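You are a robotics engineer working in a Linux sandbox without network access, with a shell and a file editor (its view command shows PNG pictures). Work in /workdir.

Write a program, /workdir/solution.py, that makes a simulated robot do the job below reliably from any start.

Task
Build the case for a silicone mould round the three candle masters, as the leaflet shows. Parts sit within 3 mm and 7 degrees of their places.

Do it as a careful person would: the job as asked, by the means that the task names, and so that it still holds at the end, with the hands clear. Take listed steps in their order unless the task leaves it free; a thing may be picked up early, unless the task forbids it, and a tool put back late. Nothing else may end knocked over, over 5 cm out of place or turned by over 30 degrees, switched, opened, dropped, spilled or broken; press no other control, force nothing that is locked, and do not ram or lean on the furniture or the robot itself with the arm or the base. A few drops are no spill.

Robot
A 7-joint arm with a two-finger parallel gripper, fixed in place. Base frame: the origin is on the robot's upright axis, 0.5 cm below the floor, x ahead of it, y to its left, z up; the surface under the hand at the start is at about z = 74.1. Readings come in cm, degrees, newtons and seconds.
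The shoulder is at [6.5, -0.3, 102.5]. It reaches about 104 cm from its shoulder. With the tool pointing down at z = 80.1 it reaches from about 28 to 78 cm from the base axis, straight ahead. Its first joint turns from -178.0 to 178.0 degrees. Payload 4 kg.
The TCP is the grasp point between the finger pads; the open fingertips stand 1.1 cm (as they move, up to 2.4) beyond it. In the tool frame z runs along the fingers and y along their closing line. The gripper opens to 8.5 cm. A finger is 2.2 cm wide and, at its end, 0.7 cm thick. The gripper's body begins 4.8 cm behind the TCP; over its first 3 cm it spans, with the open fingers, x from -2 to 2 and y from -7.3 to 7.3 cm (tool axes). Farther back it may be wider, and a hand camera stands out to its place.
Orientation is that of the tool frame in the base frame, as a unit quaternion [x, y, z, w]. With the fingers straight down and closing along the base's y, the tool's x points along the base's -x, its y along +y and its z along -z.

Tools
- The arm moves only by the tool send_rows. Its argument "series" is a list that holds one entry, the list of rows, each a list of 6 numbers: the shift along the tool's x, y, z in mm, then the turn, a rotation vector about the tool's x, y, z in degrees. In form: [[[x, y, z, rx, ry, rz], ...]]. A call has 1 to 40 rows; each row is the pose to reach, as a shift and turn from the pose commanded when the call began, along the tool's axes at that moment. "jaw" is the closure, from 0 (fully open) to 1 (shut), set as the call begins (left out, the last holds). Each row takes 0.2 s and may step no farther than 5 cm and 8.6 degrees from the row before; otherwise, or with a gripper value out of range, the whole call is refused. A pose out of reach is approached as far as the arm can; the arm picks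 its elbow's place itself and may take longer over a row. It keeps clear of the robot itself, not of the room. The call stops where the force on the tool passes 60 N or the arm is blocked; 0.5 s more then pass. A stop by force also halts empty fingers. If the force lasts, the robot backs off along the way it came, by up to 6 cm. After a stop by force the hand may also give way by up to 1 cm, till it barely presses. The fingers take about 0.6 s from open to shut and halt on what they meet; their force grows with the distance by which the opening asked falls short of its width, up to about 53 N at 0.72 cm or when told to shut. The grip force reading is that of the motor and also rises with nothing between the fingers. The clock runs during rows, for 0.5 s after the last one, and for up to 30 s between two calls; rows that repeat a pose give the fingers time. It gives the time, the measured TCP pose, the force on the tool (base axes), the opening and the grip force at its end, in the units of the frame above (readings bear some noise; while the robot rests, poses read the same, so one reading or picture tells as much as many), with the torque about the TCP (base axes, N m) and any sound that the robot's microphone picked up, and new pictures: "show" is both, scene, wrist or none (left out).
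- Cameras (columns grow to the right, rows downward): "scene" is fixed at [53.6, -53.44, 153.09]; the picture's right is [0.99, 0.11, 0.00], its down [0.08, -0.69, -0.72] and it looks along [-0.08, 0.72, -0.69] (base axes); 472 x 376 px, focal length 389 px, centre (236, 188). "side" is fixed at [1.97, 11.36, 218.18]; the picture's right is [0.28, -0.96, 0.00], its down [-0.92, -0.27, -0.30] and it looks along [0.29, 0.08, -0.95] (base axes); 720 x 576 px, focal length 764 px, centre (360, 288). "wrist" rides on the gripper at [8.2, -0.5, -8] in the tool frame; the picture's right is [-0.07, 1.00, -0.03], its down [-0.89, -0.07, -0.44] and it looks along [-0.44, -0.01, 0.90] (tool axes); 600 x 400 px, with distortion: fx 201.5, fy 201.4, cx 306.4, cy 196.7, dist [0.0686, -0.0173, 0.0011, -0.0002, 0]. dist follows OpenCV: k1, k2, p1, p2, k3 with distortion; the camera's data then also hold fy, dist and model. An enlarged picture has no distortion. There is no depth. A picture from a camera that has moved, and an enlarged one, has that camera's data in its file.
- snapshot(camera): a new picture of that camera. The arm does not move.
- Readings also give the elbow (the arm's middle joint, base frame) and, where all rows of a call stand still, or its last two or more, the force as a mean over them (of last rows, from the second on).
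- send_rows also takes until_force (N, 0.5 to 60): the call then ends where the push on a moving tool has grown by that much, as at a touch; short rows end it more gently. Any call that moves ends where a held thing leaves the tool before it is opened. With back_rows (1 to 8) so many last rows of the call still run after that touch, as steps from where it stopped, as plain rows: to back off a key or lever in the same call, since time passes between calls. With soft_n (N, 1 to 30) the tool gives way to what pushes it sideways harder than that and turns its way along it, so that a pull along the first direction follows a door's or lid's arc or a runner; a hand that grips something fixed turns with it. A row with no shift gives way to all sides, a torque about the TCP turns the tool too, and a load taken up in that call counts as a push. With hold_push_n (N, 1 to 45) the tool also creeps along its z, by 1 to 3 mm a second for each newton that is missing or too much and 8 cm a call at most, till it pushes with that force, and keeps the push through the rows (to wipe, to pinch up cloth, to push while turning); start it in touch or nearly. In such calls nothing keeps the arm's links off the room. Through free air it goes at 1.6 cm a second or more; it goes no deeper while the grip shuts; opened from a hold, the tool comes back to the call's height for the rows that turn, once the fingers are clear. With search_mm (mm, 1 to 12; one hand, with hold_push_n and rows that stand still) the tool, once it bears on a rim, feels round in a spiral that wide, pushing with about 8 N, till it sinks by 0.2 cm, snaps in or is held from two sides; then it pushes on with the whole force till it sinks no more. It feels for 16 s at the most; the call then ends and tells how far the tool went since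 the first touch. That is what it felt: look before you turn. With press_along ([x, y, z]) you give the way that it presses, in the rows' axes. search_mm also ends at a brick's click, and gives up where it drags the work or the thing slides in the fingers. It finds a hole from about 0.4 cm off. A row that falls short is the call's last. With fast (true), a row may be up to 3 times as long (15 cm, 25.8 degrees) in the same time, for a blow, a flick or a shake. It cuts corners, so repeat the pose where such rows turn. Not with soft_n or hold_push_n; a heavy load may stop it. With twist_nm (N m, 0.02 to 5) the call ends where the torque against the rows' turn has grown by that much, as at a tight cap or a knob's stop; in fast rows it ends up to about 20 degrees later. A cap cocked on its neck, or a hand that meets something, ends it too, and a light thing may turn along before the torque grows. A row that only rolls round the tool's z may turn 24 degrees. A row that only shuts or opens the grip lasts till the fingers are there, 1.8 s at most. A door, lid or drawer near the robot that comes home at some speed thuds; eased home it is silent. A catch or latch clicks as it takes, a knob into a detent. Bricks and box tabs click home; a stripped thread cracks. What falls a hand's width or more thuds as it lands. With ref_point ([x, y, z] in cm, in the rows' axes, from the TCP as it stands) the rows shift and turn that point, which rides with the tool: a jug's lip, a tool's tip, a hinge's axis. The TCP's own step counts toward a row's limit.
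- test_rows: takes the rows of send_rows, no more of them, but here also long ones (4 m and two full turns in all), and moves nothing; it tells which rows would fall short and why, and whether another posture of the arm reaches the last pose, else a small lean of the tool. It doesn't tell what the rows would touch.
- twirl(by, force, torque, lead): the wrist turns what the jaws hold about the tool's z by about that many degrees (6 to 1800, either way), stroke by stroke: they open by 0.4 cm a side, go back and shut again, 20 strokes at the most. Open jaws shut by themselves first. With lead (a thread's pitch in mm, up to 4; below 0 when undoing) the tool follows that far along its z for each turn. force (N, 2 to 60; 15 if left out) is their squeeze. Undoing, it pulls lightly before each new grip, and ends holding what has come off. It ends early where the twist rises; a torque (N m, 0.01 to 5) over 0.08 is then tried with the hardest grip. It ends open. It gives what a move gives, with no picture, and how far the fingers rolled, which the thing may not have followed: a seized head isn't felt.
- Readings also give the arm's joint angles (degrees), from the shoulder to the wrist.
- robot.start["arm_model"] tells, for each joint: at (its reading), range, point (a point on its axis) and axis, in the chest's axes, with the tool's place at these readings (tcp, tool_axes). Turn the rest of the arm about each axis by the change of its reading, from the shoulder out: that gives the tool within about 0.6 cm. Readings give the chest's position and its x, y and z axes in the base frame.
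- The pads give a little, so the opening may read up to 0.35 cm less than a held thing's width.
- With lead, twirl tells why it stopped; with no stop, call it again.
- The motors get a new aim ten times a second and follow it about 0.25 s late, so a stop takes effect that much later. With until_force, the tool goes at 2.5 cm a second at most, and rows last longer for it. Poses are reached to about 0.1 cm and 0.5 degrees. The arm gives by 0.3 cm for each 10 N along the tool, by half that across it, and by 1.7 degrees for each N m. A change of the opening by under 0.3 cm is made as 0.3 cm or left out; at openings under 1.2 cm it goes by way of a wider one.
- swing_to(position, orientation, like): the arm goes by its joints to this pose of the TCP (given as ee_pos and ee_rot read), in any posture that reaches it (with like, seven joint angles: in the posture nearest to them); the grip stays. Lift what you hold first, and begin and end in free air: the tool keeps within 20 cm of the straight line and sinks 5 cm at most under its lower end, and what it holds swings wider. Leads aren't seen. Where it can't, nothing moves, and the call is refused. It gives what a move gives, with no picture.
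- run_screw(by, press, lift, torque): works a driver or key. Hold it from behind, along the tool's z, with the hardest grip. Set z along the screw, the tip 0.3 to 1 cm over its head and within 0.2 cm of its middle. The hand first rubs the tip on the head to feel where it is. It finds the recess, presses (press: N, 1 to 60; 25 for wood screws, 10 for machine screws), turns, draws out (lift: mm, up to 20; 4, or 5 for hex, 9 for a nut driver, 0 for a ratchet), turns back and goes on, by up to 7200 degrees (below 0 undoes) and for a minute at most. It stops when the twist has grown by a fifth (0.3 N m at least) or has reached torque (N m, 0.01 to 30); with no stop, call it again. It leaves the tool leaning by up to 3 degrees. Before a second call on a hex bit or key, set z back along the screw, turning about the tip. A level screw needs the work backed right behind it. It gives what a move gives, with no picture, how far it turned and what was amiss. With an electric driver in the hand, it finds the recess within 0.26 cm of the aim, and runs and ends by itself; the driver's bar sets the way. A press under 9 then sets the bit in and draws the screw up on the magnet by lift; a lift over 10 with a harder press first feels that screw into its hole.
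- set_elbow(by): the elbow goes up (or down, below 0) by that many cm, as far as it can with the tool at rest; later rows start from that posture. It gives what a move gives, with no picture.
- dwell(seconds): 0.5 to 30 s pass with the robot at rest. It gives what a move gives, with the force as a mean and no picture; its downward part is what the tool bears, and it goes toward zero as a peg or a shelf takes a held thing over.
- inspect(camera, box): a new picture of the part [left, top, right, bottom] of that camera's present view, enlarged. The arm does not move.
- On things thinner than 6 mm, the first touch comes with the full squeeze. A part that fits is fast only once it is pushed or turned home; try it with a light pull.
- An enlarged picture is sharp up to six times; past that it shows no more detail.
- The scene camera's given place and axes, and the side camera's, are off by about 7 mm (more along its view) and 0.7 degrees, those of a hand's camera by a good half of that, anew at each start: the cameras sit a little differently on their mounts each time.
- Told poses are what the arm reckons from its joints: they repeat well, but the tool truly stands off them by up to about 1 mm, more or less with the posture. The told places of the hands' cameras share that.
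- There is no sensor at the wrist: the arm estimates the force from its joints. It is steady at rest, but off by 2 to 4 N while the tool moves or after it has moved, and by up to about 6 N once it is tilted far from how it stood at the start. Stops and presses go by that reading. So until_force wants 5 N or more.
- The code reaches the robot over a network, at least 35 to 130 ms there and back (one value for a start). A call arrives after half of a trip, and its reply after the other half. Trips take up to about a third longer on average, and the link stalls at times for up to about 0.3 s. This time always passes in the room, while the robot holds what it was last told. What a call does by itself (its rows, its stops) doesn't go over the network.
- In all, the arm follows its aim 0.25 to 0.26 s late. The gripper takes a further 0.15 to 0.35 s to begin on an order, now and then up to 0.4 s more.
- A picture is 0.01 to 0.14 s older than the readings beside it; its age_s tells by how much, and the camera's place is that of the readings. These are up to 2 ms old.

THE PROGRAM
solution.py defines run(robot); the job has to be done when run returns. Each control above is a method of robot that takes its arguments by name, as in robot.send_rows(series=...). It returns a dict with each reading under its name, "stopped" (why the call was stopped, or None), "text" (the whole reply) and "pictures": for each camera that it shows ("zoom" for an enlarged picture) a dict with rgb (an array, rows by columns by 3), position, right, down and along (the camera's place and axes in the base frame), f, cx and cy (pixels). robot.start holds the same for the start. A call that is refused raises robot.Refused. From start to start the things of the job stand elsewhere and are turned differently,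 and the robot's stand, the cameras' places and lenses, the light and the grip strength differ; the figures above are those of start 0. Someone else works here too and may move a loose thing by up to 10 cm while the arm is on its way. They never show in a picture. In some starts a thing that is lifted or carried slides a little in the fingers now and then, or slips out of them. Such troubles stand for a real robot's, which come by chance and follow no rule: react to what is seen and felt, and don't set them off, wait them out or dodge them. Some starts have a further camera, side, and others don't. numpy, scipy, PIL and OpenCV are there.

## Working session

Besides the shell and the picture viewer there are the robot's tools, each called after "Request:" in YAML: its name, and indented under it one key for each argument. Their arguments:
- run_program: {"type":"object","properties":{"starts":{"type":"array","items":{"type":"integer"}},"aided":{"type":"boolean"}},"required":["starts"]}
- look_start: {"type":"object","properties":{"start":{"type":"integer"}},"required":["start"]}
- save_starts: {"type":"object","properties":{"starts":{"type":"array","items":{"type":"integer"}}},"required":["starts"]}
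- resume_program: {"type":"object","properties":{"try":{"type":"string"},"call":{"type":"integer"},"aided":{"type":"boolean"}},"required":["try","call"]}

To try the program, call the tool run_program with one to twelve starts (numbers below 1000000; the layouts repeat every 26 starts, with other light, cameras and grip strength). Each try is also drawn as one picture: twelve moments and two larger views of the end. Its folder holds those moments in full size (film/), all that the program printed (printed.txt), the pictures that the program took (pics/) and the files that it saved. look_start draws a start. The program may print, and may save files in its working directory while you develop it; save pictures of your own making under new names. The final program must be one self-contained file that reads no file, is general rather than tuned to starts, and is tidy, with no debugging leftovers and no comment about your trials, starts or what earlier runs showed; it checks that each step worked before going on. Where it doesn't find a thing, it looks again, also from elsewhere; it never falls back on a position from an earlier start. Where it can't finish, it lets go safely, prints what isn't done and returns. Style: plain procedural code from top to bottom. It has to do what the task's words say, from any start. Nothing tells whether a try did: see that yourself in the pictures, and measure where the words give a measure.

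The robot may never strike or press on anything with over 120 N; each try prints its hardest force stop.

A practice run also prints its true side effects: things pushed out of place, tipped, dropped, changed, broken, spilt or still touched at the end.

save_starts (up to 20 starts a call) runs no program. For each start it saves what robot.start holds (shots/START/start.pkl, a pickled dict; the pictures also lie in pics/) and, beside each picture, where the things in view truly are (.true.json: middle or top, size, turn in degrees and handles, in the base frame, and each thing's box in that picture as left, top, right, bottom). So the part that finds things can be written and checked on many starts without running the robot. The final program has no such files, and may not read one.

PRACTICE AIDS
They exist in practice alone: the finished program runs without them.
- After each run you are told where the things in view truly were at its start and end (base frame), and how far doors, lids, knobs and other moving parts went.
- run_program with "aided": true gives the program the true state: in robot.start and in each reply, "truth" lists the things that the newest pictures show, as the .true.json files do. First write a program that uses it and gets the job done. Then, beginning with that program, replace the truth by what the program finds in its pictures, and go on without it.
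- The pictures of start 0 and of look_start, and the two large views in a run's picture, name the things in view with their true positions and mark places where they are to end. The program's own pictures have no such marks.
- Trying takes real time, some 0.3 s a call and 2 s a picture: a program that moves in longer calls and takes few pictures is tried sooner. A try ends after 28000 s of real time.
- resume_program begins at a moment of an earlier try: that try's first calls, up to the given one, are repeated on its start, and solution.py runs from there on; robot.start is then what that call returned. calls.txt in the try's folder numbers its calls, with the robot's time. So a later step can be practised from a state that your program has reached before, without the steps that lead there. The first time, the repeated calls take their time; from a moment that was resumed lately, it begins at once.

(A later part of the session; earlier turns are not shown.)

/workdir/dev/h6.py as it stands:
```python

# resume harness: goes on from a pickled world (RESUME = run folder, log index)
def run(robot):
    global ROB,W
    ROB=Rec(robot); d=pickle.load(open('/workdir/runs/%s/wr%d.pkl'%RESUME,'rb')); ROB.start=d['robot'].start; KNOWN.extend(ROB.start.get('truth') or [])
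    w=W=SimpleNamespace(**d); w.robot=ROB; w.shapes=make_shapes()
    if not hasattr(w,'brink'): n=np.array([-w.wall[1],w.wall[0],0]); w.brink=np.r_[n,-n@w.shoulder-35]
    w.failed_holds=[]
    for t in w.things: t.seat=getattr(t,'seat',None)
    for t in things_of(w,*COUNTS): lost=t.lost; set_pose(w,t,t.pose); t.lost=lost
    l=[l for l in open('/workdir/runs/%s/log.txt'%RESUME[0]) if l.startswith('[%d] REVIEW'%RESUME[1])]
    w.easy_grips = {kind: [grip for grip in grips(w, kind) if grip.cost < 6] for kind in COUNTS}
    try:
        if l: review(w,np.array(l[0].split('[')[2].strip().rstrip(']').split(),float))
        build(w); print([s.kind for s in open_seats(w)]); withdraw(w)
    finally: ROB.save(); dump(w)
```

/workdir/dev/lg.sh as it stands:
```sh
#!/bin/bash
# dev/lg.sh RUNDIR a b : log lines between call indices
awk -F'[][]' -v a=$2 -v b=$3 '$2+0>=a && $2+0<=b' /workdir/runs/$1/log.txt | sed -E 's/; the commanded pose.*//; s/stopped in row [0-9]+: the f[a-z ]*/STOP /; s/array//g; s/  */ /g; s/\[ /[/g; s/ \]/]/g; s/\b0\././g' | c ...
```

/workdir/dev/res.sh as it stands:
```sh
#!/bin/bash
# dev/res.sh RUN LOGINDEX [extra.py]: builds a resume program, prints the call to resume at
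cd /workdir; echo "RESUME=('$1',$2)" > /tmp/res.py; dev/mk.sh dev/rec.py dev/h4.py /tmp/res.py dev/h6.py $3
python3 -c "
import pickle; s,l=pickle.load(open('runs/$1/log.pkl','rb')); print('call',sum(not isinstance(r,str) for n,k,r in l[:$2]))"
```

```bash
cd /workdir && dev/lg.sh 030_start264 98 200 | cut -c1-170; cat dev/t24.py | head -40
```

```text
[100] confirm fluted [-.13 .08 . -.03 .03 -.] [100 108] [134 139]
[100] == stepped 172.2 cost 3 pick [. .] put [. .] x0.0 w4.8 r53 -> seat
[103] confirm stepped [-.04 .1 .03 -.01 -.09 -.07] [90 126] [99 126]
[106] still stepped [-.02 -.09 -.02 -1.32 -.37 -1.56] [42] [131]
[106] GRASP FAILED None 6.84 -.02
[109] REVIEW [8.81 52.94 75.23]
[120] still block [.03 .01 -.1 -.01 -.31 .21] [65 36 13 54] [75 80 23 73]
[120] confirm stepped [-.05 -.17 -. .02 .02 -1.27] [31 50 34 24] [146 158 143 129]
[120] still long [-.02 .03 .05 -.03 -.33 .34] [25 86 0 37] [25 86 0 37]
[120] confirm short [-.04 .02 .03 -.02 -.07 .14] [126 129 0 132] [132 132 0 132]
[120] confirm tie [-.02 -.03 .01 -. .15 .16] [150 150 146 143] [156 156 156 144]
[120] search stepped .71 (([8.71, 46.29, 77.65]), ([-., -., 1.]))
[121] TRUTH stepped candle master [8.8, 46.3, 77.7] -122.0 0 z0 .1
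[121] TRUTH panel block [20.3, 67.4, 76.2] -46.0 0 z0 .1
[121] == stepped 197.9 cost 3 pick [. .] put [. .] x0.0 w4.8 r46 -> seat
[124] confirm stepped [-.03 .04 -.01 -.08 -.11 -.28] [91 124] [100 126]
[127] still stepped [-.02 . .05 -.91 .49 -.39] [99] [128]
[129] GRASP FAILED stopped in row 6: the held thing left the tool
[132] REVIEW [8.71 46.28 83.05]
[143] still block [.09 -.15 .2 1.31 -1.34 .88] [33 30 0 42] [51 77 0 45]
[143] confirm stepped [.05 -.07 -.02 -.01 -.05 -.12] [31 45 27 38] [119 115 117 130]
[143] still long [. -.03 .02 .33 .07 .22] [0 86 0 0] [0 88 0 0]
[143] still short [.04 -.01 .05 -.04 -.08 .1] [52 140 0 56] [52 140 0 56]
[143] confirm tie [.03 -.01 .01 -.04 .1 .03] [153 106 113 84] [156 156 119 85]
[143] search stepped .8 (([8.92, 46.72, 77.73]), ([-.01, -. , 1.]))
[144] TRUTH stepped candle master [8.9, 46.8, 77.7] -119.0 0 z0 .1
[144] == stepped 233.1 cost 3 pick [-1. .] put [. .] x0.0 w4.8 r47 -> seat
[147] confirm stepped [. .04 -.03 .04 -.09 -.27] [84 126] [99 126]
[150] still stepped [-.13 -. -.02 .68 -.63 .33] [111] [141]
[154] hold [-.01 .05 -.01] [-.02 -.07 -.06] [76 64] [104 70] 
[157] base [-.13 .02 .04 -.01] [123] [123]
[159] hold SLID [.05 -.04 -.93] [-1.01 -.64 -.16] [53 87] [78 91] 
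[161] base [-.11 .04 .04 .] [129] [129]
[163] hold [-. -.01 -.01] [-.04 -.01 -.03] [59 90] [78 92] 
[165] down STOP [. -.02 .19] [.2, -.2, -2.0] 3.99
[170] confirm stepped [-.11 .06 -. .02 -.01 .36] [85 122] [99 125]
[170] == post 280.7 cost 2 pick [. .] put [. .] x0.0 w2.3 r49 -> seat
[173] confirm post [-.1 -. .01 .01 -.1 2.45] [176 158] [194 168]
[176] still post [.02 .03 .23 .23 -1.21 -.62] [183] [206]
[180] hold SLID [-.26 .11 -4.25] [.26 2.53 -.29] [159 122] [168 122] 
[184] base [-.07 -.09 -.02 .03] [206] [207]
[186] hold [-.05 . .01] [.25 -.18 -.12] [151 135] [164 135] 
[188] down STOP [.07 .04 .18] [.0, .3, .4] 1.1
[193] confirm post [.06 .11 .01 .18 -.04 .13] [121 126] [191 132]
[193] == post 318.3 cost 2 pick [. .] put [. .] x0.0 w2.3 r57 -> seat
[196] confirm post [-.11 -.06 -. -.06 .11 -2.44] [194 168] [222 176]
[199] still post [.04 -.06 .2 -1.16 -.21 -1.24] [190] [206]
# planner on shuffled layouts (from logged worlds): random turns, swapped places, small shifts
from t3 import *
import lib; lib.LOG=lambda *a:0
D={int(d.split('start')[1].split('/')[0])%26:d for d in sorted(glob.glob('runs/02[5-9]*/w0.pkl')+glob.glob('runs/03*/w0.pkl'))}
def shuffled(seed):
    rng=np.random.default_rng(seed); w=SimpleNamespace(**pickle.load(open(D[sorted(D)[seed%len(D)]],'rb'))); w.shapes=SH
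    w.easy_grips={kind:[g for g in grips(w,kind) if g.cost<6] for kind in COUNTS}
    loose=things_of(w,'post','tie',*MASTERS)
    def free(t): s=skin(w,t); return min(distance_to(w,o,s).min() for o in all_but(w,t))>1.3 and (s@w.wall[:3]).min()+w.wall[3]>3 and norm((t.pose[:3,3]-w.shoulder)[:2])<88
    for _ in range(60):
        a,b=[loose[i] for i in rng.choice(len(loose),2)]; pa,pb=a.pose,b.pose
        a.pose=upright(pb[:3,3]+(*rng.normal(0,.7,2),0),rng.uniform(0,360)); b.pose=upright(pa[:3,3]+(*rng.normal(0,.7,2),0),rng.uniform(0,360))
        if not(free(a) and free(b)): a.pose,b.pose=pa,pb
    for _ in range(5):
        p=w.plate.pose; w.plate.pose=p@upright((0,0,0),rng.uniform(-90,90))
        if free(w.plate): break
        w.plate.pose=p
    return w
if __name__=='__main__':
  for seed in range(*map(int,sys.argv[1:])):
    w=shuffled(seed); out=''; t0=time.time()
    if not seats_in_reach(w): out+=' PULL'
    for seat in w.seats:
        for n in range(6):
            pl=next_move(w,seat,False)
            if pl is None:
                p=[p for p in things_of(w,seat.kind) if not in_place(p)][0]; out+=' %s:NONE(r%d,wall%d)'%(seat.kind,norm((p.pose[:3,3]-w.shoulder)[:2]),w.wall@p.pose[:,3]); set_pose(w,p,pose_of(seat)); break
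            pl.part.begun=True
            if pl.rest is not seat or pl.cost>15: out+=' %s:%s%.0f'%(pl.part.kind,'' if pl.rest is seat else 'slide' if pl.rest is None else 'via',pl.cost)
            set_pose(w,pl.part,pl.goal if pl.rest is None else pose_of(pl.rest))
            if pl.rest is seat: break
        else: out+=' LOOP'
    print(seed,out,flush=True)
```

```bash
cd /workdir && nproc; (timeout 500 python3 dev/t24.py 0 13 > /tmp/a.txt 2>&1 &  timeout 500 python3 dev/t24.py 13 26 > /tmp/b.txt 2>&1; wait); cat /tmp/a.txt /tmp/b.txt; dev/res.sh 030_start261 267
```

```text
2
0 
1 
2  PULL short:NONE(r71,wall83) tie:NONE(r69,wall12)
3 
4 
5 
6 
7 
8 
9 
10 
11 
12 
13 
14  PULL tie:via4 short:NONE(r64,wall75)
15 
16 
17 
18 
19 
20 
21 
22 
23 
24 
25 
2014 solution.py
call 267
```

Request:
resume_program:
  try: "030_start261"
  call: 267
  aided: true

```text
start 261: the program ran to its end; ended at 823 s after 201 calls; force stops 0; side effects: none; picture: runs/031_start261/film.png
truly, at the start (base frame, cm): mould case plate middle [51.7, 42.6, 79.5], turned 127.0 degrees; corner post middle [50.9, 18.3, 82.6], turned -44.0 degrees; corner post middle [55.8, 15.3, 82.6], turned -39.0 degrees; corner post middle [54.9, 5.6, 82.6], turned -68.0 degrees; corner post middle [59.3, 14.2, 82.6], turned -46.0 degrees; bubble candle master middle [17.7, 54.4, 80.9], turned -45.0 degrees; fluted candle master middle [30.7, 35.8, 80.9], turned -45.0 degrees; stepped candle master middle [27.4, 42.6, 80.9], turned -48.0 degrees; long wall panel middle [30.3, 62.4, 82.2], turned 150.0 degrees; short wall panel middle [28.2, 58.9, 82.2], turned 150.0 degrees; tie bar middle [39.4, 64.2, 79.1], turned -106.0 degrees; long wall panel middle [68.9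, 20.7, 82.2], turned 135.0 degrees; short wall panel middle [66.1, 17.8, 82.2], turned 135.0 degrees; tie bar middle [63.1, 2.6, 79.1], turned 19.0 degrees; panel block middle [29.3, 60.7, 79.3], turned -30.0 degrees
truly, at the end (base frame, cm): mould case plate middle [51.7, 42.6, 79.5], turned 127.0 degrees; corner post middle [49.7, 52.6, 83.5], turned 37.0 degrees; corner post middle [53.7, 32.7, 83.5], turned 37.0 degrees; corner post middle [60.7, 37.9, 83.5], turned -54.0 degrees; corner post middle [42.8, 47.3, 83.5], turned -53.0 degrees; bubble candle master middle [48.4, 47.0, 82.5], turned -53.0 degrees; fluted candle master middle [51.7, 42.6, 82.6], turned -53.0 degrees; stepped candle master middle [55.1, 38.2, 82.5], turned 37.0 degrees; long wall panel middle [48.3, 40.0, 83.2], turned -53.0 degrees; short wall panel middle [57.2, 35.3, 83.2], turned 37.0 degrees; tie bar middle [57.3, 35.3, 87.6], turned -53.0 degrees; long wall panel middle [55.2, 45.2, 83.2], turned -53.0 degrees; short wall panel middle [46.3, 50.0, 83.2], turned 37.0 degrees; tie bar middle [46.2, 49.9, 87.6], turned 127.0 degrees; panel block middle [29.2, 60.5, 79.3], turned -30.0 degrees
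[]
```

```bash
cd /workdir && dev/sum.sh 031 261 40; cat runs/031_start261/printed.txt; cat src/40_pictures.py src/45_colour.py src/50_fit.py src/55_plate.py
```

```text
=== 031_start261
[0] REVIEW [66.16 17.76 90.31]
[9] search short 0.93 (([66.19, 19.09, 80.53]), ([-0.01, 1. , 0.02]))
[10] TRUTH short wall panel [66.1, 19.1, 80.5] 150.0 90 z0 2.0
[10] == short 461.5 cost 38 pick [39. 1.] put [-50. 0.] x-3.1 w6.6 r66 -> SLOT[-1. 0. 0.]
[26] == short 496.3 cost 46 pick held put [-50. -0.] x-3.1 w6.6 r56 -> SLOT[-1. 0. 0.]
[29] == short 496.3 cost 47 pick held put [-50. -0.] x-3.1 w6.6 r56 -> SLOT[-1. -0. -0.]
[42] == short 535.2 cost 23 pick [-28. -0.] put [62. -0.] x-1.3 w0.4 r68 -> SLOT[-0. -0. 1.]
[73] GRASP FAILED row 6: SLIP 0.0 6.48
[76] REVIEW [69.11 20.51 85.34]
[85] search short 0.92 (([67.45, 22.17, 82.17]), ([-0. , -0.01, 1. ]))
[86] TRUTH short wall panel [67.4, 22.2, 82.2] 135.0 180 z0 0.6
[101] hold SLID [ 0.06 -0. -0.69] [-0.22 -0.79 -0.31] [109 155] [122 155] 
[130] PUSH [0.05 0.03 0.85]
[134] hold SLID [ 0.05 0.01 -0.66] [ 0.01 -0.34 -0.06] [107 135] [112 138] 
[141] PUSH [0.08 0.07 0.19]
[190] REVIEW [51.81 42.58 78.26]
[200] TRUTH short wall panel [46.3, 50.0, 83.2] 37.0 180 z0 1.6
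[]
# ---------------------------------------------------------------- pictures

def told_pose(shot):
    """A camera's pose as the robot tells it."""
    axes = np.column_stack([shot["right"], shot["down"], shot["along"]])
    return frame(shot["position"], Rotation.from_matrix(axes).as_rotvec(degrees=True))


def eye(w, picture):
    """A picture's camera pose, with the measured error of its mount taken out."""
    return picture.told @ w.mount_error[picture.camera]


def pixels(picture, points):
    """Pixels of points given in the camera's frame."""
    return points[..., :2] / np.maximum(points[..., 2:], 0.1) * picture.f + picture.centre


def sample(image, spots, outside=0.0):
    """Values of an image at an array of pixels."""
    flat = np.clip(spots.reshape(-1, 2), -5, 5000).astype(np.float32)
    grid = np.resize(flat, (len(flat) // 1000 + 1, 1000, 2)) if len(flat) else np.zeros((1, 1, 2), np.float32)
    values = cv2.remap(image, grid, None, cv2.INTER_LINEAR, borderValue=(outside,) * 4)
    return values.reshape(-1, *image.shape[2:])[:len(flat)].reshape(spots.shape[:-1] + image.shape[2:])


def behind_box(low, high, origin, points):
    """Which points a box hides from the origin."""
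    rays = points - origin + 1e-9
    a, b = (low - origin) / rays, (high - origin) / rays
    enter, leave = np.minimum(a, b).max(-1), np.maximum(a, b).min(-1)
    return (enter < leave) & (leave > 0) & (enter < 1 - 0.15 / norm(rays, axis=-1))


def behind_hand(picture, points):
    """Which points, given in the camera's frame, the hand hides."""
    origin, points = picture.in_tool[:3, 3], moved(picture.in_tool, points)
    return np.any([behind_box(low, high, origin, points) for low, high in picture.hand], 0)


def make_picture(w, camera, shot):
    """A picture with its camera, and with the mask of what the hand leaves free."""
    picture = SimpleNamespace(camera=camera, told=told_pose(shot), f=shot["f"], maps={},
                              centre=np.array([shot["cx"], shot["cy"]]) - 0.5,
                              rgb=cv2.GaussianBlur(shot["rgb"].astype(np.float32), (0, 0), 0.8))
    if camera == "wrist":
        w.tool = picture.told @ inv(w.mount)
    margin = 0.1 if camera in w.calibrated else 0.7
    picture.tool, picture.in_tool = w.tool, inv(w.tool) @ eye(w, picture)
    picture.hand = hand_boxes(w.gap)[:9 if camera == "wrist" else None] + [[-margin], [margin]]
    height, width = picture.rgb.shape[:2]
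    spots = np.stack(np.meshgrid(np.linspace(1.5, width - 2.5, width // 4),
                                 np.linspace(1.5, height - 2.5, height // 4)), -1)
    hidden = behind_hand(picture, 300 * np.dstack([(spots - picture.centre) / picture.f, np.ones(spots.shape[:2])]))
    picture.inside = np.pad(np.ones((height - 8, width - 8), np.float32), 4)
    picture.free = picture.inside * (cv2.resize(hidden.astype(np.float32), (width, height)) < 0.2)
    return picture


def take_picture(w, points=None, margin=1.5, camera="wrist"):
    """An enlarged picture of these points, or of the hand camera's wide view."""
    lens = w.robot.start["pictures"][camera]
    size = np.array(lens["rgb"].shape[1::-1], float)
    low, high = np.array([0.13, 0.0]) * size, np.array([0.87, 0.74]) * size
    if points is not None:
        pose = (w.tool @ w.mount if camera == "wrist" else told_pose(lens)) @ w.mount_error[camera]
        seen = moved(inv(pose), points)
        depth = np.maximum(seen[:, 2:], 2.0)
        low, high = [((seen[:, :2] + side) / depth * lens["f"] + (lens["cx"], lens["cy"])).clip(0, size)
                     for side in (-margin, margin)]
        low, high = low.min(0), high.max(0)
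        half = size / 2 * np.clip(((high - low) / size).max(), 1 / 6, 1)
        middle = np.clip((low + high) / 2, half, size - half)
        low, high = middle - half, middle + half
    reply = w.robot.inspect(camera=camera, box=np.r_[low, high].round().astype(int).tolist())
    return make_picture(w, camera, reply["pictures"]["zoom"])


def view_pose(w, target, yaw, height, tilt=0.0, lean=0.0, aside=0.0):
    """A tool pose whose camera, so high over the target, has it in clear view of the fingers."""
    slant = np.degrees(np.arctan2(-w.mount[0, 2], w.mount[2, 2])) / 2 - 3 - tilt
    camera = (target + (0, 0, height) + height * np.tan(np.radians(slant)) * direction(yaw)
              + aside * direction(yaw + 90))
    pose = hand_pose((0, 0, 0), yaw, tilt, lean)
    return within_reach(w, frame(camera - (pose @ w.mount)[:3, 3]) @ pose)


# ---------------------------------------------------------------- colours

def tint(rgb):
    """Two coordinates of a colour that do not depend on its brightness."""
    logs = np.log(np.asarray(rgb, np.float32) + 4)
    return np.stack([logs[..., 0] - logs[..., 1], logs[..., 2] - logs[..., 1]], -1)


def ramp(value, zero, one):
    return np.clip((value - zero) / (one - zero), 0, 1).astype(np.float32)


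def guess_colours(w, picture):
    """First guess of neutral grey and of the table's colour, from one wide picture."""
    colours = picture.rgb[::3, ::3][picture.free[::3, ::3] > 0]
    colours = colours[colours.max(1) > 0.45 * np.percentile(colours.max(1), 90)]
    tints = tint(colours)
    w.grey = np.median(colours[colours.min(1) >= np.percentile(colours.min(1), 80)], 0)
    strength = norm(tints - tint(w.grey), axis=1)
    w.table_colour = np.median(colours[strength >= np.percentile(strength, 60)], 0)


def colours_at(w, pictures, points):
    """The colours that these points have in the pictures that show them."""
    spots = [pixels(picture, moved(inv(eye(w, picture)), points)) for picture in pictures]
    return np.vstack([sample(p.rgb, s)[sample(p.free, s) > 0.9] for p, s in zip(pictures, spots)])


def measure_colours(w, pictures):
    """Takes neutral grey from the plate, and the table's colour from beside it."""
    along = np.linspace(-8, 8, 17)
    w.grey, w.table_colour = [np.median(colours_at(w, pictures, moved(solid_pose(w, w.plate), points)), 0)
                              for points in (cuboid(along, (-3, 3), [PLATE_TOP]), cuboid(along, (-9, 9), [0]))]
    for picture in pictures:
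        picture.maps.clear()


def likeness(w, picture, kind):
    """For each pixel, from 0 to 1, how well its colour suits this kind of thing."""
    if picture.maps:
        return picture.maps[kind]
    tints, table = tint(picture.rgb) - tint(w.grey), tint(w.table_colour) - tint(w.grey)
    hue, purity, value = cv2.split(cv2.cvtColor(np.float32(picture.rgb / w.grey), cv2.COLOR_RGB2HSV))
    brightness = picture.rgb.max(2) / w.table_colour.max()
    warmth = tints @ table / norm(table) / min(norm(table), 0.4)
    lit = ramp(value, 0.25, 0.4)
    foreign = ramp(norm(tints - table, axis=2), 0.06, 0.14) * lit
    grey = ramp(norm(tints, axis=2) / min(norm(table), 0.4), 0.6, 0.3) * ramp(value, 0.3, 0.45)

    def hued(middle, width):
        return ramp(np.abs((hue - middle + 180) % 360 - 180), width + 5, width)

    panel = (0.45 * ramp(warmth, 0.7, 0.3) + 0.55 * ramp(tints[..., 0], -0.02, -0.1)) * ramp(purity, 0.45, 0.35) * lit
    picture.maps = {
        "table": ramp(norm(tints - table, axis=2) / norm(table), 0.6, 0.35),
        "plate": grey,
        "leaflet": grey,
        "bubble": hued(-9, 21) * ramp(purity, 0.18, 0.28) * foreign,
        "fluted": hued(208, 24) * ramp(purity, 0.25, 0.38) * lit,
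        "stepped": hued(47, 13) * ramp(purity, 0.45, 0.57) * foreign,
        "tie": hued(20, 14) * ramp(purity, 0.52, 0.64) * foreign,
        "post": ramp(brightness, 0.75, 0.45) * ramp(warmth, 1.0, 0.6),
        "long": panel,
        "short": panel,
        "block": hued(30, 18) * ramp(purity, 0.2, 0.3) * np.maximum(foreign, ramp(brightness, 1.0, 1.3)),
    }
    return picture.maps[kind]


# ---------------------------------------------------------------- fitting models to edges

def rays_hit(shape, origin, rays):
    """Which rays from the origin meet the shape."""
    slope = rays @ shape.faces[:, :3].T + 1e-12
    reach = -(shape.faces[:, :3] @ origin + shape.faces[:, 3]) / slope
    enter = np.maximum.reduceat(np.where(slope < 0, reach, -np.inf), shape.first_face, axis=1)
    leave = np.minimum.reduceat(np.where(slope > 0, reach, np.inf), shape.first_face, axis=1)
    return (enter < leave).any(1)


def unhidden(w, picture, points, others):
    """Which points, given in the base frame, are in the picture and behind neither the hand nor the others."""
    ahead = moved(inv(eye(w, picture)), points)
    seen = (sample(picture.inside, pixels(picture, ahead)) > 0.9) & ~behind_hand(picture, ahead)
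    for thing in others:
        if thing.kind != "leaflet":
            back = inv(picture.tool @ w.grip.pose @ w.scale if thing is w.held else solid_pose(w, thing))
            shape = w.shapes[thing.kind]
            seen &= ~behind_box(shape.low, shape.high, moved(back, eye(w, picture)[:3, 3]), moved(back, points))
    return seen


def outline(shape, picture, to_camera):
    """Model points on the shape's outline, their pixels, and the outward normals there."""
    back = inv(to_camera)
    sight = back[:3, 3] - shape.points
    rim = np.flatnonzero(((sight * shape.left).sum(1) > 0) != ((sight * shape.right).sum(1) > 0))
    points = shape.points[rim]
    seen = moved(to_camera, points)
    spots = pixels(picture, seen)
    along = pixels(picture, moved(to_camera, points + 0.1 * shape.steps[rim])) - spots
    outward = pixels(picture, moved(to_camera, points + 0.01 * (shape.left + shape.right)[rim])) - spots
    normals = along[:, ::-1] * (1, -1) / (norm(along, axis=1, keepdims=True) + 1e-12)
    normals *= np.sign((normals * outward).sum(1, keepdims=True))
    beside = np.c_[(spots + 2 * normals - picture.centre) / picture.f, np.ones(len(spots))]
    keep = (seen[:, 2] > 1) & ~rays_hit(shape, back[:3, 3], beside @ back[:3, :3].T)
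    return points[keep], spots[keep], normals[keep]


def find_edges(w, picture, kind, spots, normals, reach):
    """For each outline pixel, the offset along its normal to the likeliest edge; NaN if there is none."""
    offsets = np.arange(-reach - 1, reach + 1.1, 0.5)
    lines = spots[:, None] + offsets[:, None] * normals[:, None]
    along = (normals[:, ::-1] * (1, -1))[:, None]
    profile = sum(sample(picture.rgb, lines + k * along) for k in (-1.5, 0, 1.5)) / 3
    strength = norm(np.diff(np.sqrt(profile), axis=1)[:, 1:] + np.diff(np.sqrt(profile), axis=1)[:, :-1], axis=2)
    before, here, after = strength[:, :-2], strength[:, 1:-1], strength[:, 2:]
    lines, offsets = lines[:, 2:-2], offsets[2:-2]
    suits = likeness(w, picture, kind)
    contrast = sample(suits, lines - 2.5 * normals[:, None]) - sample(suits, lines + 2.5 * normals[:, None])
    peaks = (here >= before) & (here >= after) & (here > 0.13) & (sample(picture.inside, lines) > 0.9)
    merit = peaks * np.sqrt(here) * (0.5 + contrast.clip(-0.3)) * np.exp(-0.5 * (offsets / reach) ** 2)
    pick = np.arange(len(spots)), merit.argmax(1)
    curve = np.minimum(before[pick] - 2 * here[pick] + after[pick], -1e-6)
    found = offsets[pick[1]] + 0.25 * np.clip((before[pick] - after[pick]) / curve, -1, 1)
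    return np.where(merit[pick] > 0, found, np.nan)


def fit(w, sights, place, spread, reaches=(8, 5, 3, 3)):
    """Fits parameters, which start at zero with the given spread, to the edges in pictures.

    A sight is a kind, a picture and the things that may be in the way. place(parameters) gives,
    for each sight, the matrix from the model to the camera. The result holds the parameters,
    their remaining spread and, for each sight, how many outline points are in view and how many
    of them lie on an edge.
    """
    spread = np.asarray(spread, float)
    values = np.zeros(len(spread))
    for reach in reaches:
        matches, in_view = [], []
        for (kind, picture, others), to_camera in zip(sights, place(values)):
            points, spots, normals = outline(w.shapes[kind], picture, to_camera)
            keep = unhidden(w, picture, moved(eye(w, picture) @ to_camera, points), others)
            points, spots, normals = points[keep], spots[keep], normals[keep]
            offsets = find_edges(w, picture, kind, spots, normals, reach)
            keep = np.isfinite(offsets)
            matches.append((picture, points[keep], (spots + offsets[:, None] * normals)[keep], normals[keep]))
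            in_view.append(len(points))

        def misses(trial):
            return [((pixels(picture, moved(to_camera, points)) - edges) * normals).sum(1)
                    for (picture, points, edges, normals), to_camera in zip(matches, place(trial))]

        miss = np.concatenate(misses(values))
        slopes = np.column_stack([(np.concatenate(misses(values + step)) - miss) * 1000
                                  for step in np.diag(spread / 1000)])
        change = np.zeros(len(spread))
        for width in np.geomspace(reach / 2, max(0.5, reach / 8), 8):
            weights = 0.25 / (1 + ((miss + slopes @ change) / width) ** 2) ** 2
            normal = slopes.T @ (weights[:, None] * slopes) + np.eye(len(spread))
            change = -np.linalg.solve(normal, slopes.T @ (weights * miss) + values / spread)
        values = values + change * spread
    on_edge = np.array([(np.abs(miss) < min(1.0 + 0.0012 * match[0].f, 2.0)).sum()
                        for miss, match in zip(misses(values), matches)])
    return SimpleNamespace(values=values, spread=np.sqrt(np.diag(inv(normal))) * spread, in_view=np.array(in_view),
                           on_edge=on_edge, share=on_edge.sum() / max(sum(in_view), 20))


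def fit_pose(w, kind, pose, pictures, others, spread, reaches=(8, 5, 3, 3)):
    """Refines a pose by a shift and a turn along its own axes. The result also holds the pose.

    Views never quite agree, so each has a little play, unless it is the hand camera's only one.
    """
    views = [inv(eye(w, picture)) @ pose for picture in pictures]
    play = [0.06 if picture.camera == "scene" or len(pictures) > 2 else 0.001 for picture in pictures]

    def place(v):
        change = frame(v[:3], v[3:6]) @ w.scale
        return [frame((x, y, 0)) @ view @ change for view, (x, y) in zip(views, v[6:].reshape(-1, 2))]

    result = fit(w, [(kind, picture, others) for picture in pictures], place,
                 np.r_[spread, np.repeat(play, 2)], reaches)
    result.pose = pose @ frame(result.values[:3], result.values[3:6])
    return result


# ---------------------------------------------------------------- the plate and the cameras

def table_grid(middle, yaw, z, half=60.0, cell=0.5):
    ticks = np.arange(-half, half + cell / 2, cell)
    x, y = np.meshgrid(ticks, ticks)
    return moved(upright((middle[0], middle[1], z), yaw), np.dstack([x, y, 0 * x]))


def spot_plate(w, picture, middle, half):
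    """The grey rectangle of the plate's shape near the middle, at its height: merit, place, yaw and scale."""
    grey, table = [likeness(w, picture, kind) for kind in ("plate", "table")]
    maps = np.dstack([2 * grey - 1, 0.5 + 0.5 * table - 1.5 * grey]) * picture.free[..., None]
    best = (-1.0, None, None, None)
    for yaw in range(0, 180, 3):
        grid = table_grid(middle, yaw, middle[2], half + 22)
        flat = sample(maps, pixels(picture, moved(inv(eye(w, picture)), grid)))
        near = norm(grid - middle, axis=2) < half
        for size in np.geomspace(0.68, 1.45, 20):
            inner = 2 * np.round(np.array([25, 13.5]) * size - 0.5).astype(int) + 1
            outer = inner + 6
            inside, total = [cv2.boxFilter(flat, -1, tuple(k.tolist()), normalize=False) for k in (inner, outer)]
            border = (total - inside)[..., 1] / (outer.prod() - inner.prod())
            merit = near * (inside[..., 0] / inner.prod() + border) / 2
            if merit.max() > best[0]:
                best = (merit.max(), grid.reshape(-1, 3)[merit.argmax()], yaw, size)
    return best


def overlook(w, side, z, yaw=-90):
    """A tool pose for a wide view of the table, so many degrees aside of its middle."""
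    place = (w.shoulder + 54 * direction(w.ahead + side)) * (1, 1, 0) + (0, 0, z)
    return within_reach(w, hand_pose(place, w.ahead + side + yaw, lean=-yaw / 8))


def find_plate(w):
    """Finds the plate in two views, which give its height and scale. False if it is not seen."""
    scene = w.robot.start["pictures"]["scene"]
    level = w.home[2, 3] - 28
    w.ahead = bearing(w, scene["position"] + scene["along"] * (level - scene["position"][2]) / scene["along"][2])
    for side in (-14, -6, 2, -28, 16, -42, 30):
        if not travel(w, overlook(w, side, level + 34)):
            continue
        picture = take_picture(w)
        guess_colours(w, picture)
        merit, middle, _, _ = spot_plate(w, picture, np.r_[w.tool[:2, 3], level], 35)
        rays = []
        for _ in range(2):
            view = drawn_in(w, w.aim, 14) if rays else view_pose(w, middle, bearing(w, middle) - 90, 42, 0, 6, 6)
            if merit > 0.5 and travel(w, view):
                picture = take_picture(w)
                merit, middle, yaw, size = spot_plate(w, picture, middle, 8)
                rays.append((eye(w, picture)[:3, 3], middle))
        if len(rays) < 2 or merit < 0.6:
            continue
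        (eye_a, middle_a), (eye_b, middle_b) = rays
        depth = np.linalg.lstsq(np.c_[middle_a - eye_a, eye_b - middle_b], eye_b - eye_a, rcond=None)[0][1]
        if 0.7 < size * depth < 1.4:
            w.scale = np.diag([size * depth, size * depth, 1.0, 1.0])
            w.things.clear()
            w.plate = add_thing(w, "plate", upright(eye_b + depth * (middle_b - eye_b) - (0, 0, PLATE_TOP), yaw))
            if calibrate_hand_camera(w):
                return True
    return False


def corners_of(w, thing):
    return moved(solid_pose(w, thing), w.shapes[thing.kind].box)


def fit_plate_and_mount(w, pictures, height_spread, reaches):
    """Refines the plate's pose and scale together with the error of the hand camera's mount."""
    def unpack(v):
        return (w.plate.pose @ upright(v[:3], v[3]), w.scale + np.diag([v[4], v[4], 0, 0]),
                w.mount_error["wrist"] @ frame(v[5:8], v[8:]))

    def place(v):
        pose, scale, error = unpack(v)
        return [inv(picture.told @ error) @ pose @ scale for picture in pictures]

    result = fit(w, [("plate", picture, []) for picture in pictures], place,
                 (2, 2, height_spread, 5, 0.1, 0.5, 0.5, 0.7, 0.5, 0.5, 0.5), reaches)
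    if result.share > 0.55:
        w.plate.pose, w.scale, w.mount_error["wrist"] = unpack(result.values)
    return result.share > 0.55


def touch_plate(w):
    """Takes the plate's height from a light touch between its pegs. False if it is not seen and felt there."""
    spot = min(moved(solid_pose(w, w.plate), cuboid((-3, 3), [0], [PLATE_TOP])), key=lambda p: norm(p - w.shoulder))
    contact = hand_pose(spot + (0, 0, fingertip(0)), bearing(w, spot) + 90)
    if not travel(w, within_reach(w, raised(contact, 12))):
        return False
    glide(w, [raised(contact, 1.6)], jaw=1.0, rest=2, until_force=12)
    felt = still_there(w, w.plate) and not glide(w, [raised(contact, -0.9)], speed=0.6, until_force=6)
    error = w.tool[2, 3] - contact[2, 3]
    LOG('touch', felt, error)
    glide(w, [within_reach(w, raised(contact, 14))])
    set_gap(w, FULL_GAP)
    w.plate.pose = raised(w.plate.pose, error)
    return felt and abs(error) < 0.6


def calibrate_hand_camera(w):
    """Measures the plate and the error of the hand camera's mount, from views all round and a touch."""
    middle = moved(w.plate.pose, (0, 0, PLATE_TOP))
    pictures = []
    for yaw, tilt, lean, aside, height in ((-145, -8, 0, 0, 30), (-90, 0, 22, 0, 30), (-80, 0, 0, -13, 34),
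                                           (0, 18, 0, 0, 30), (80, 0, 0, 13, 34), (90, 0, -22, 0, 30),
                                           (145, -8, 0, 0, 30)):
        if travel(w, view_pose(w, middle, bearing(w, middle) + yaw, height, tilt, lean, aside)):
            pictures.append(take_picture(w, corners_of(w, w.plate), 3.0))
    if len(pictures) < 4 or not fit_plate_and_mount(w, pictures, 3.0, (40, 30, 20, 12, 8, 5, 3)):
        return False
    measure_colours(w, pictures)
    w.calibrated = ["wrist"]
    return touch_plate(w) and fit_plate_and_mount(w, pictures, 0.002, (12, 8, 5, 3, 3))
```

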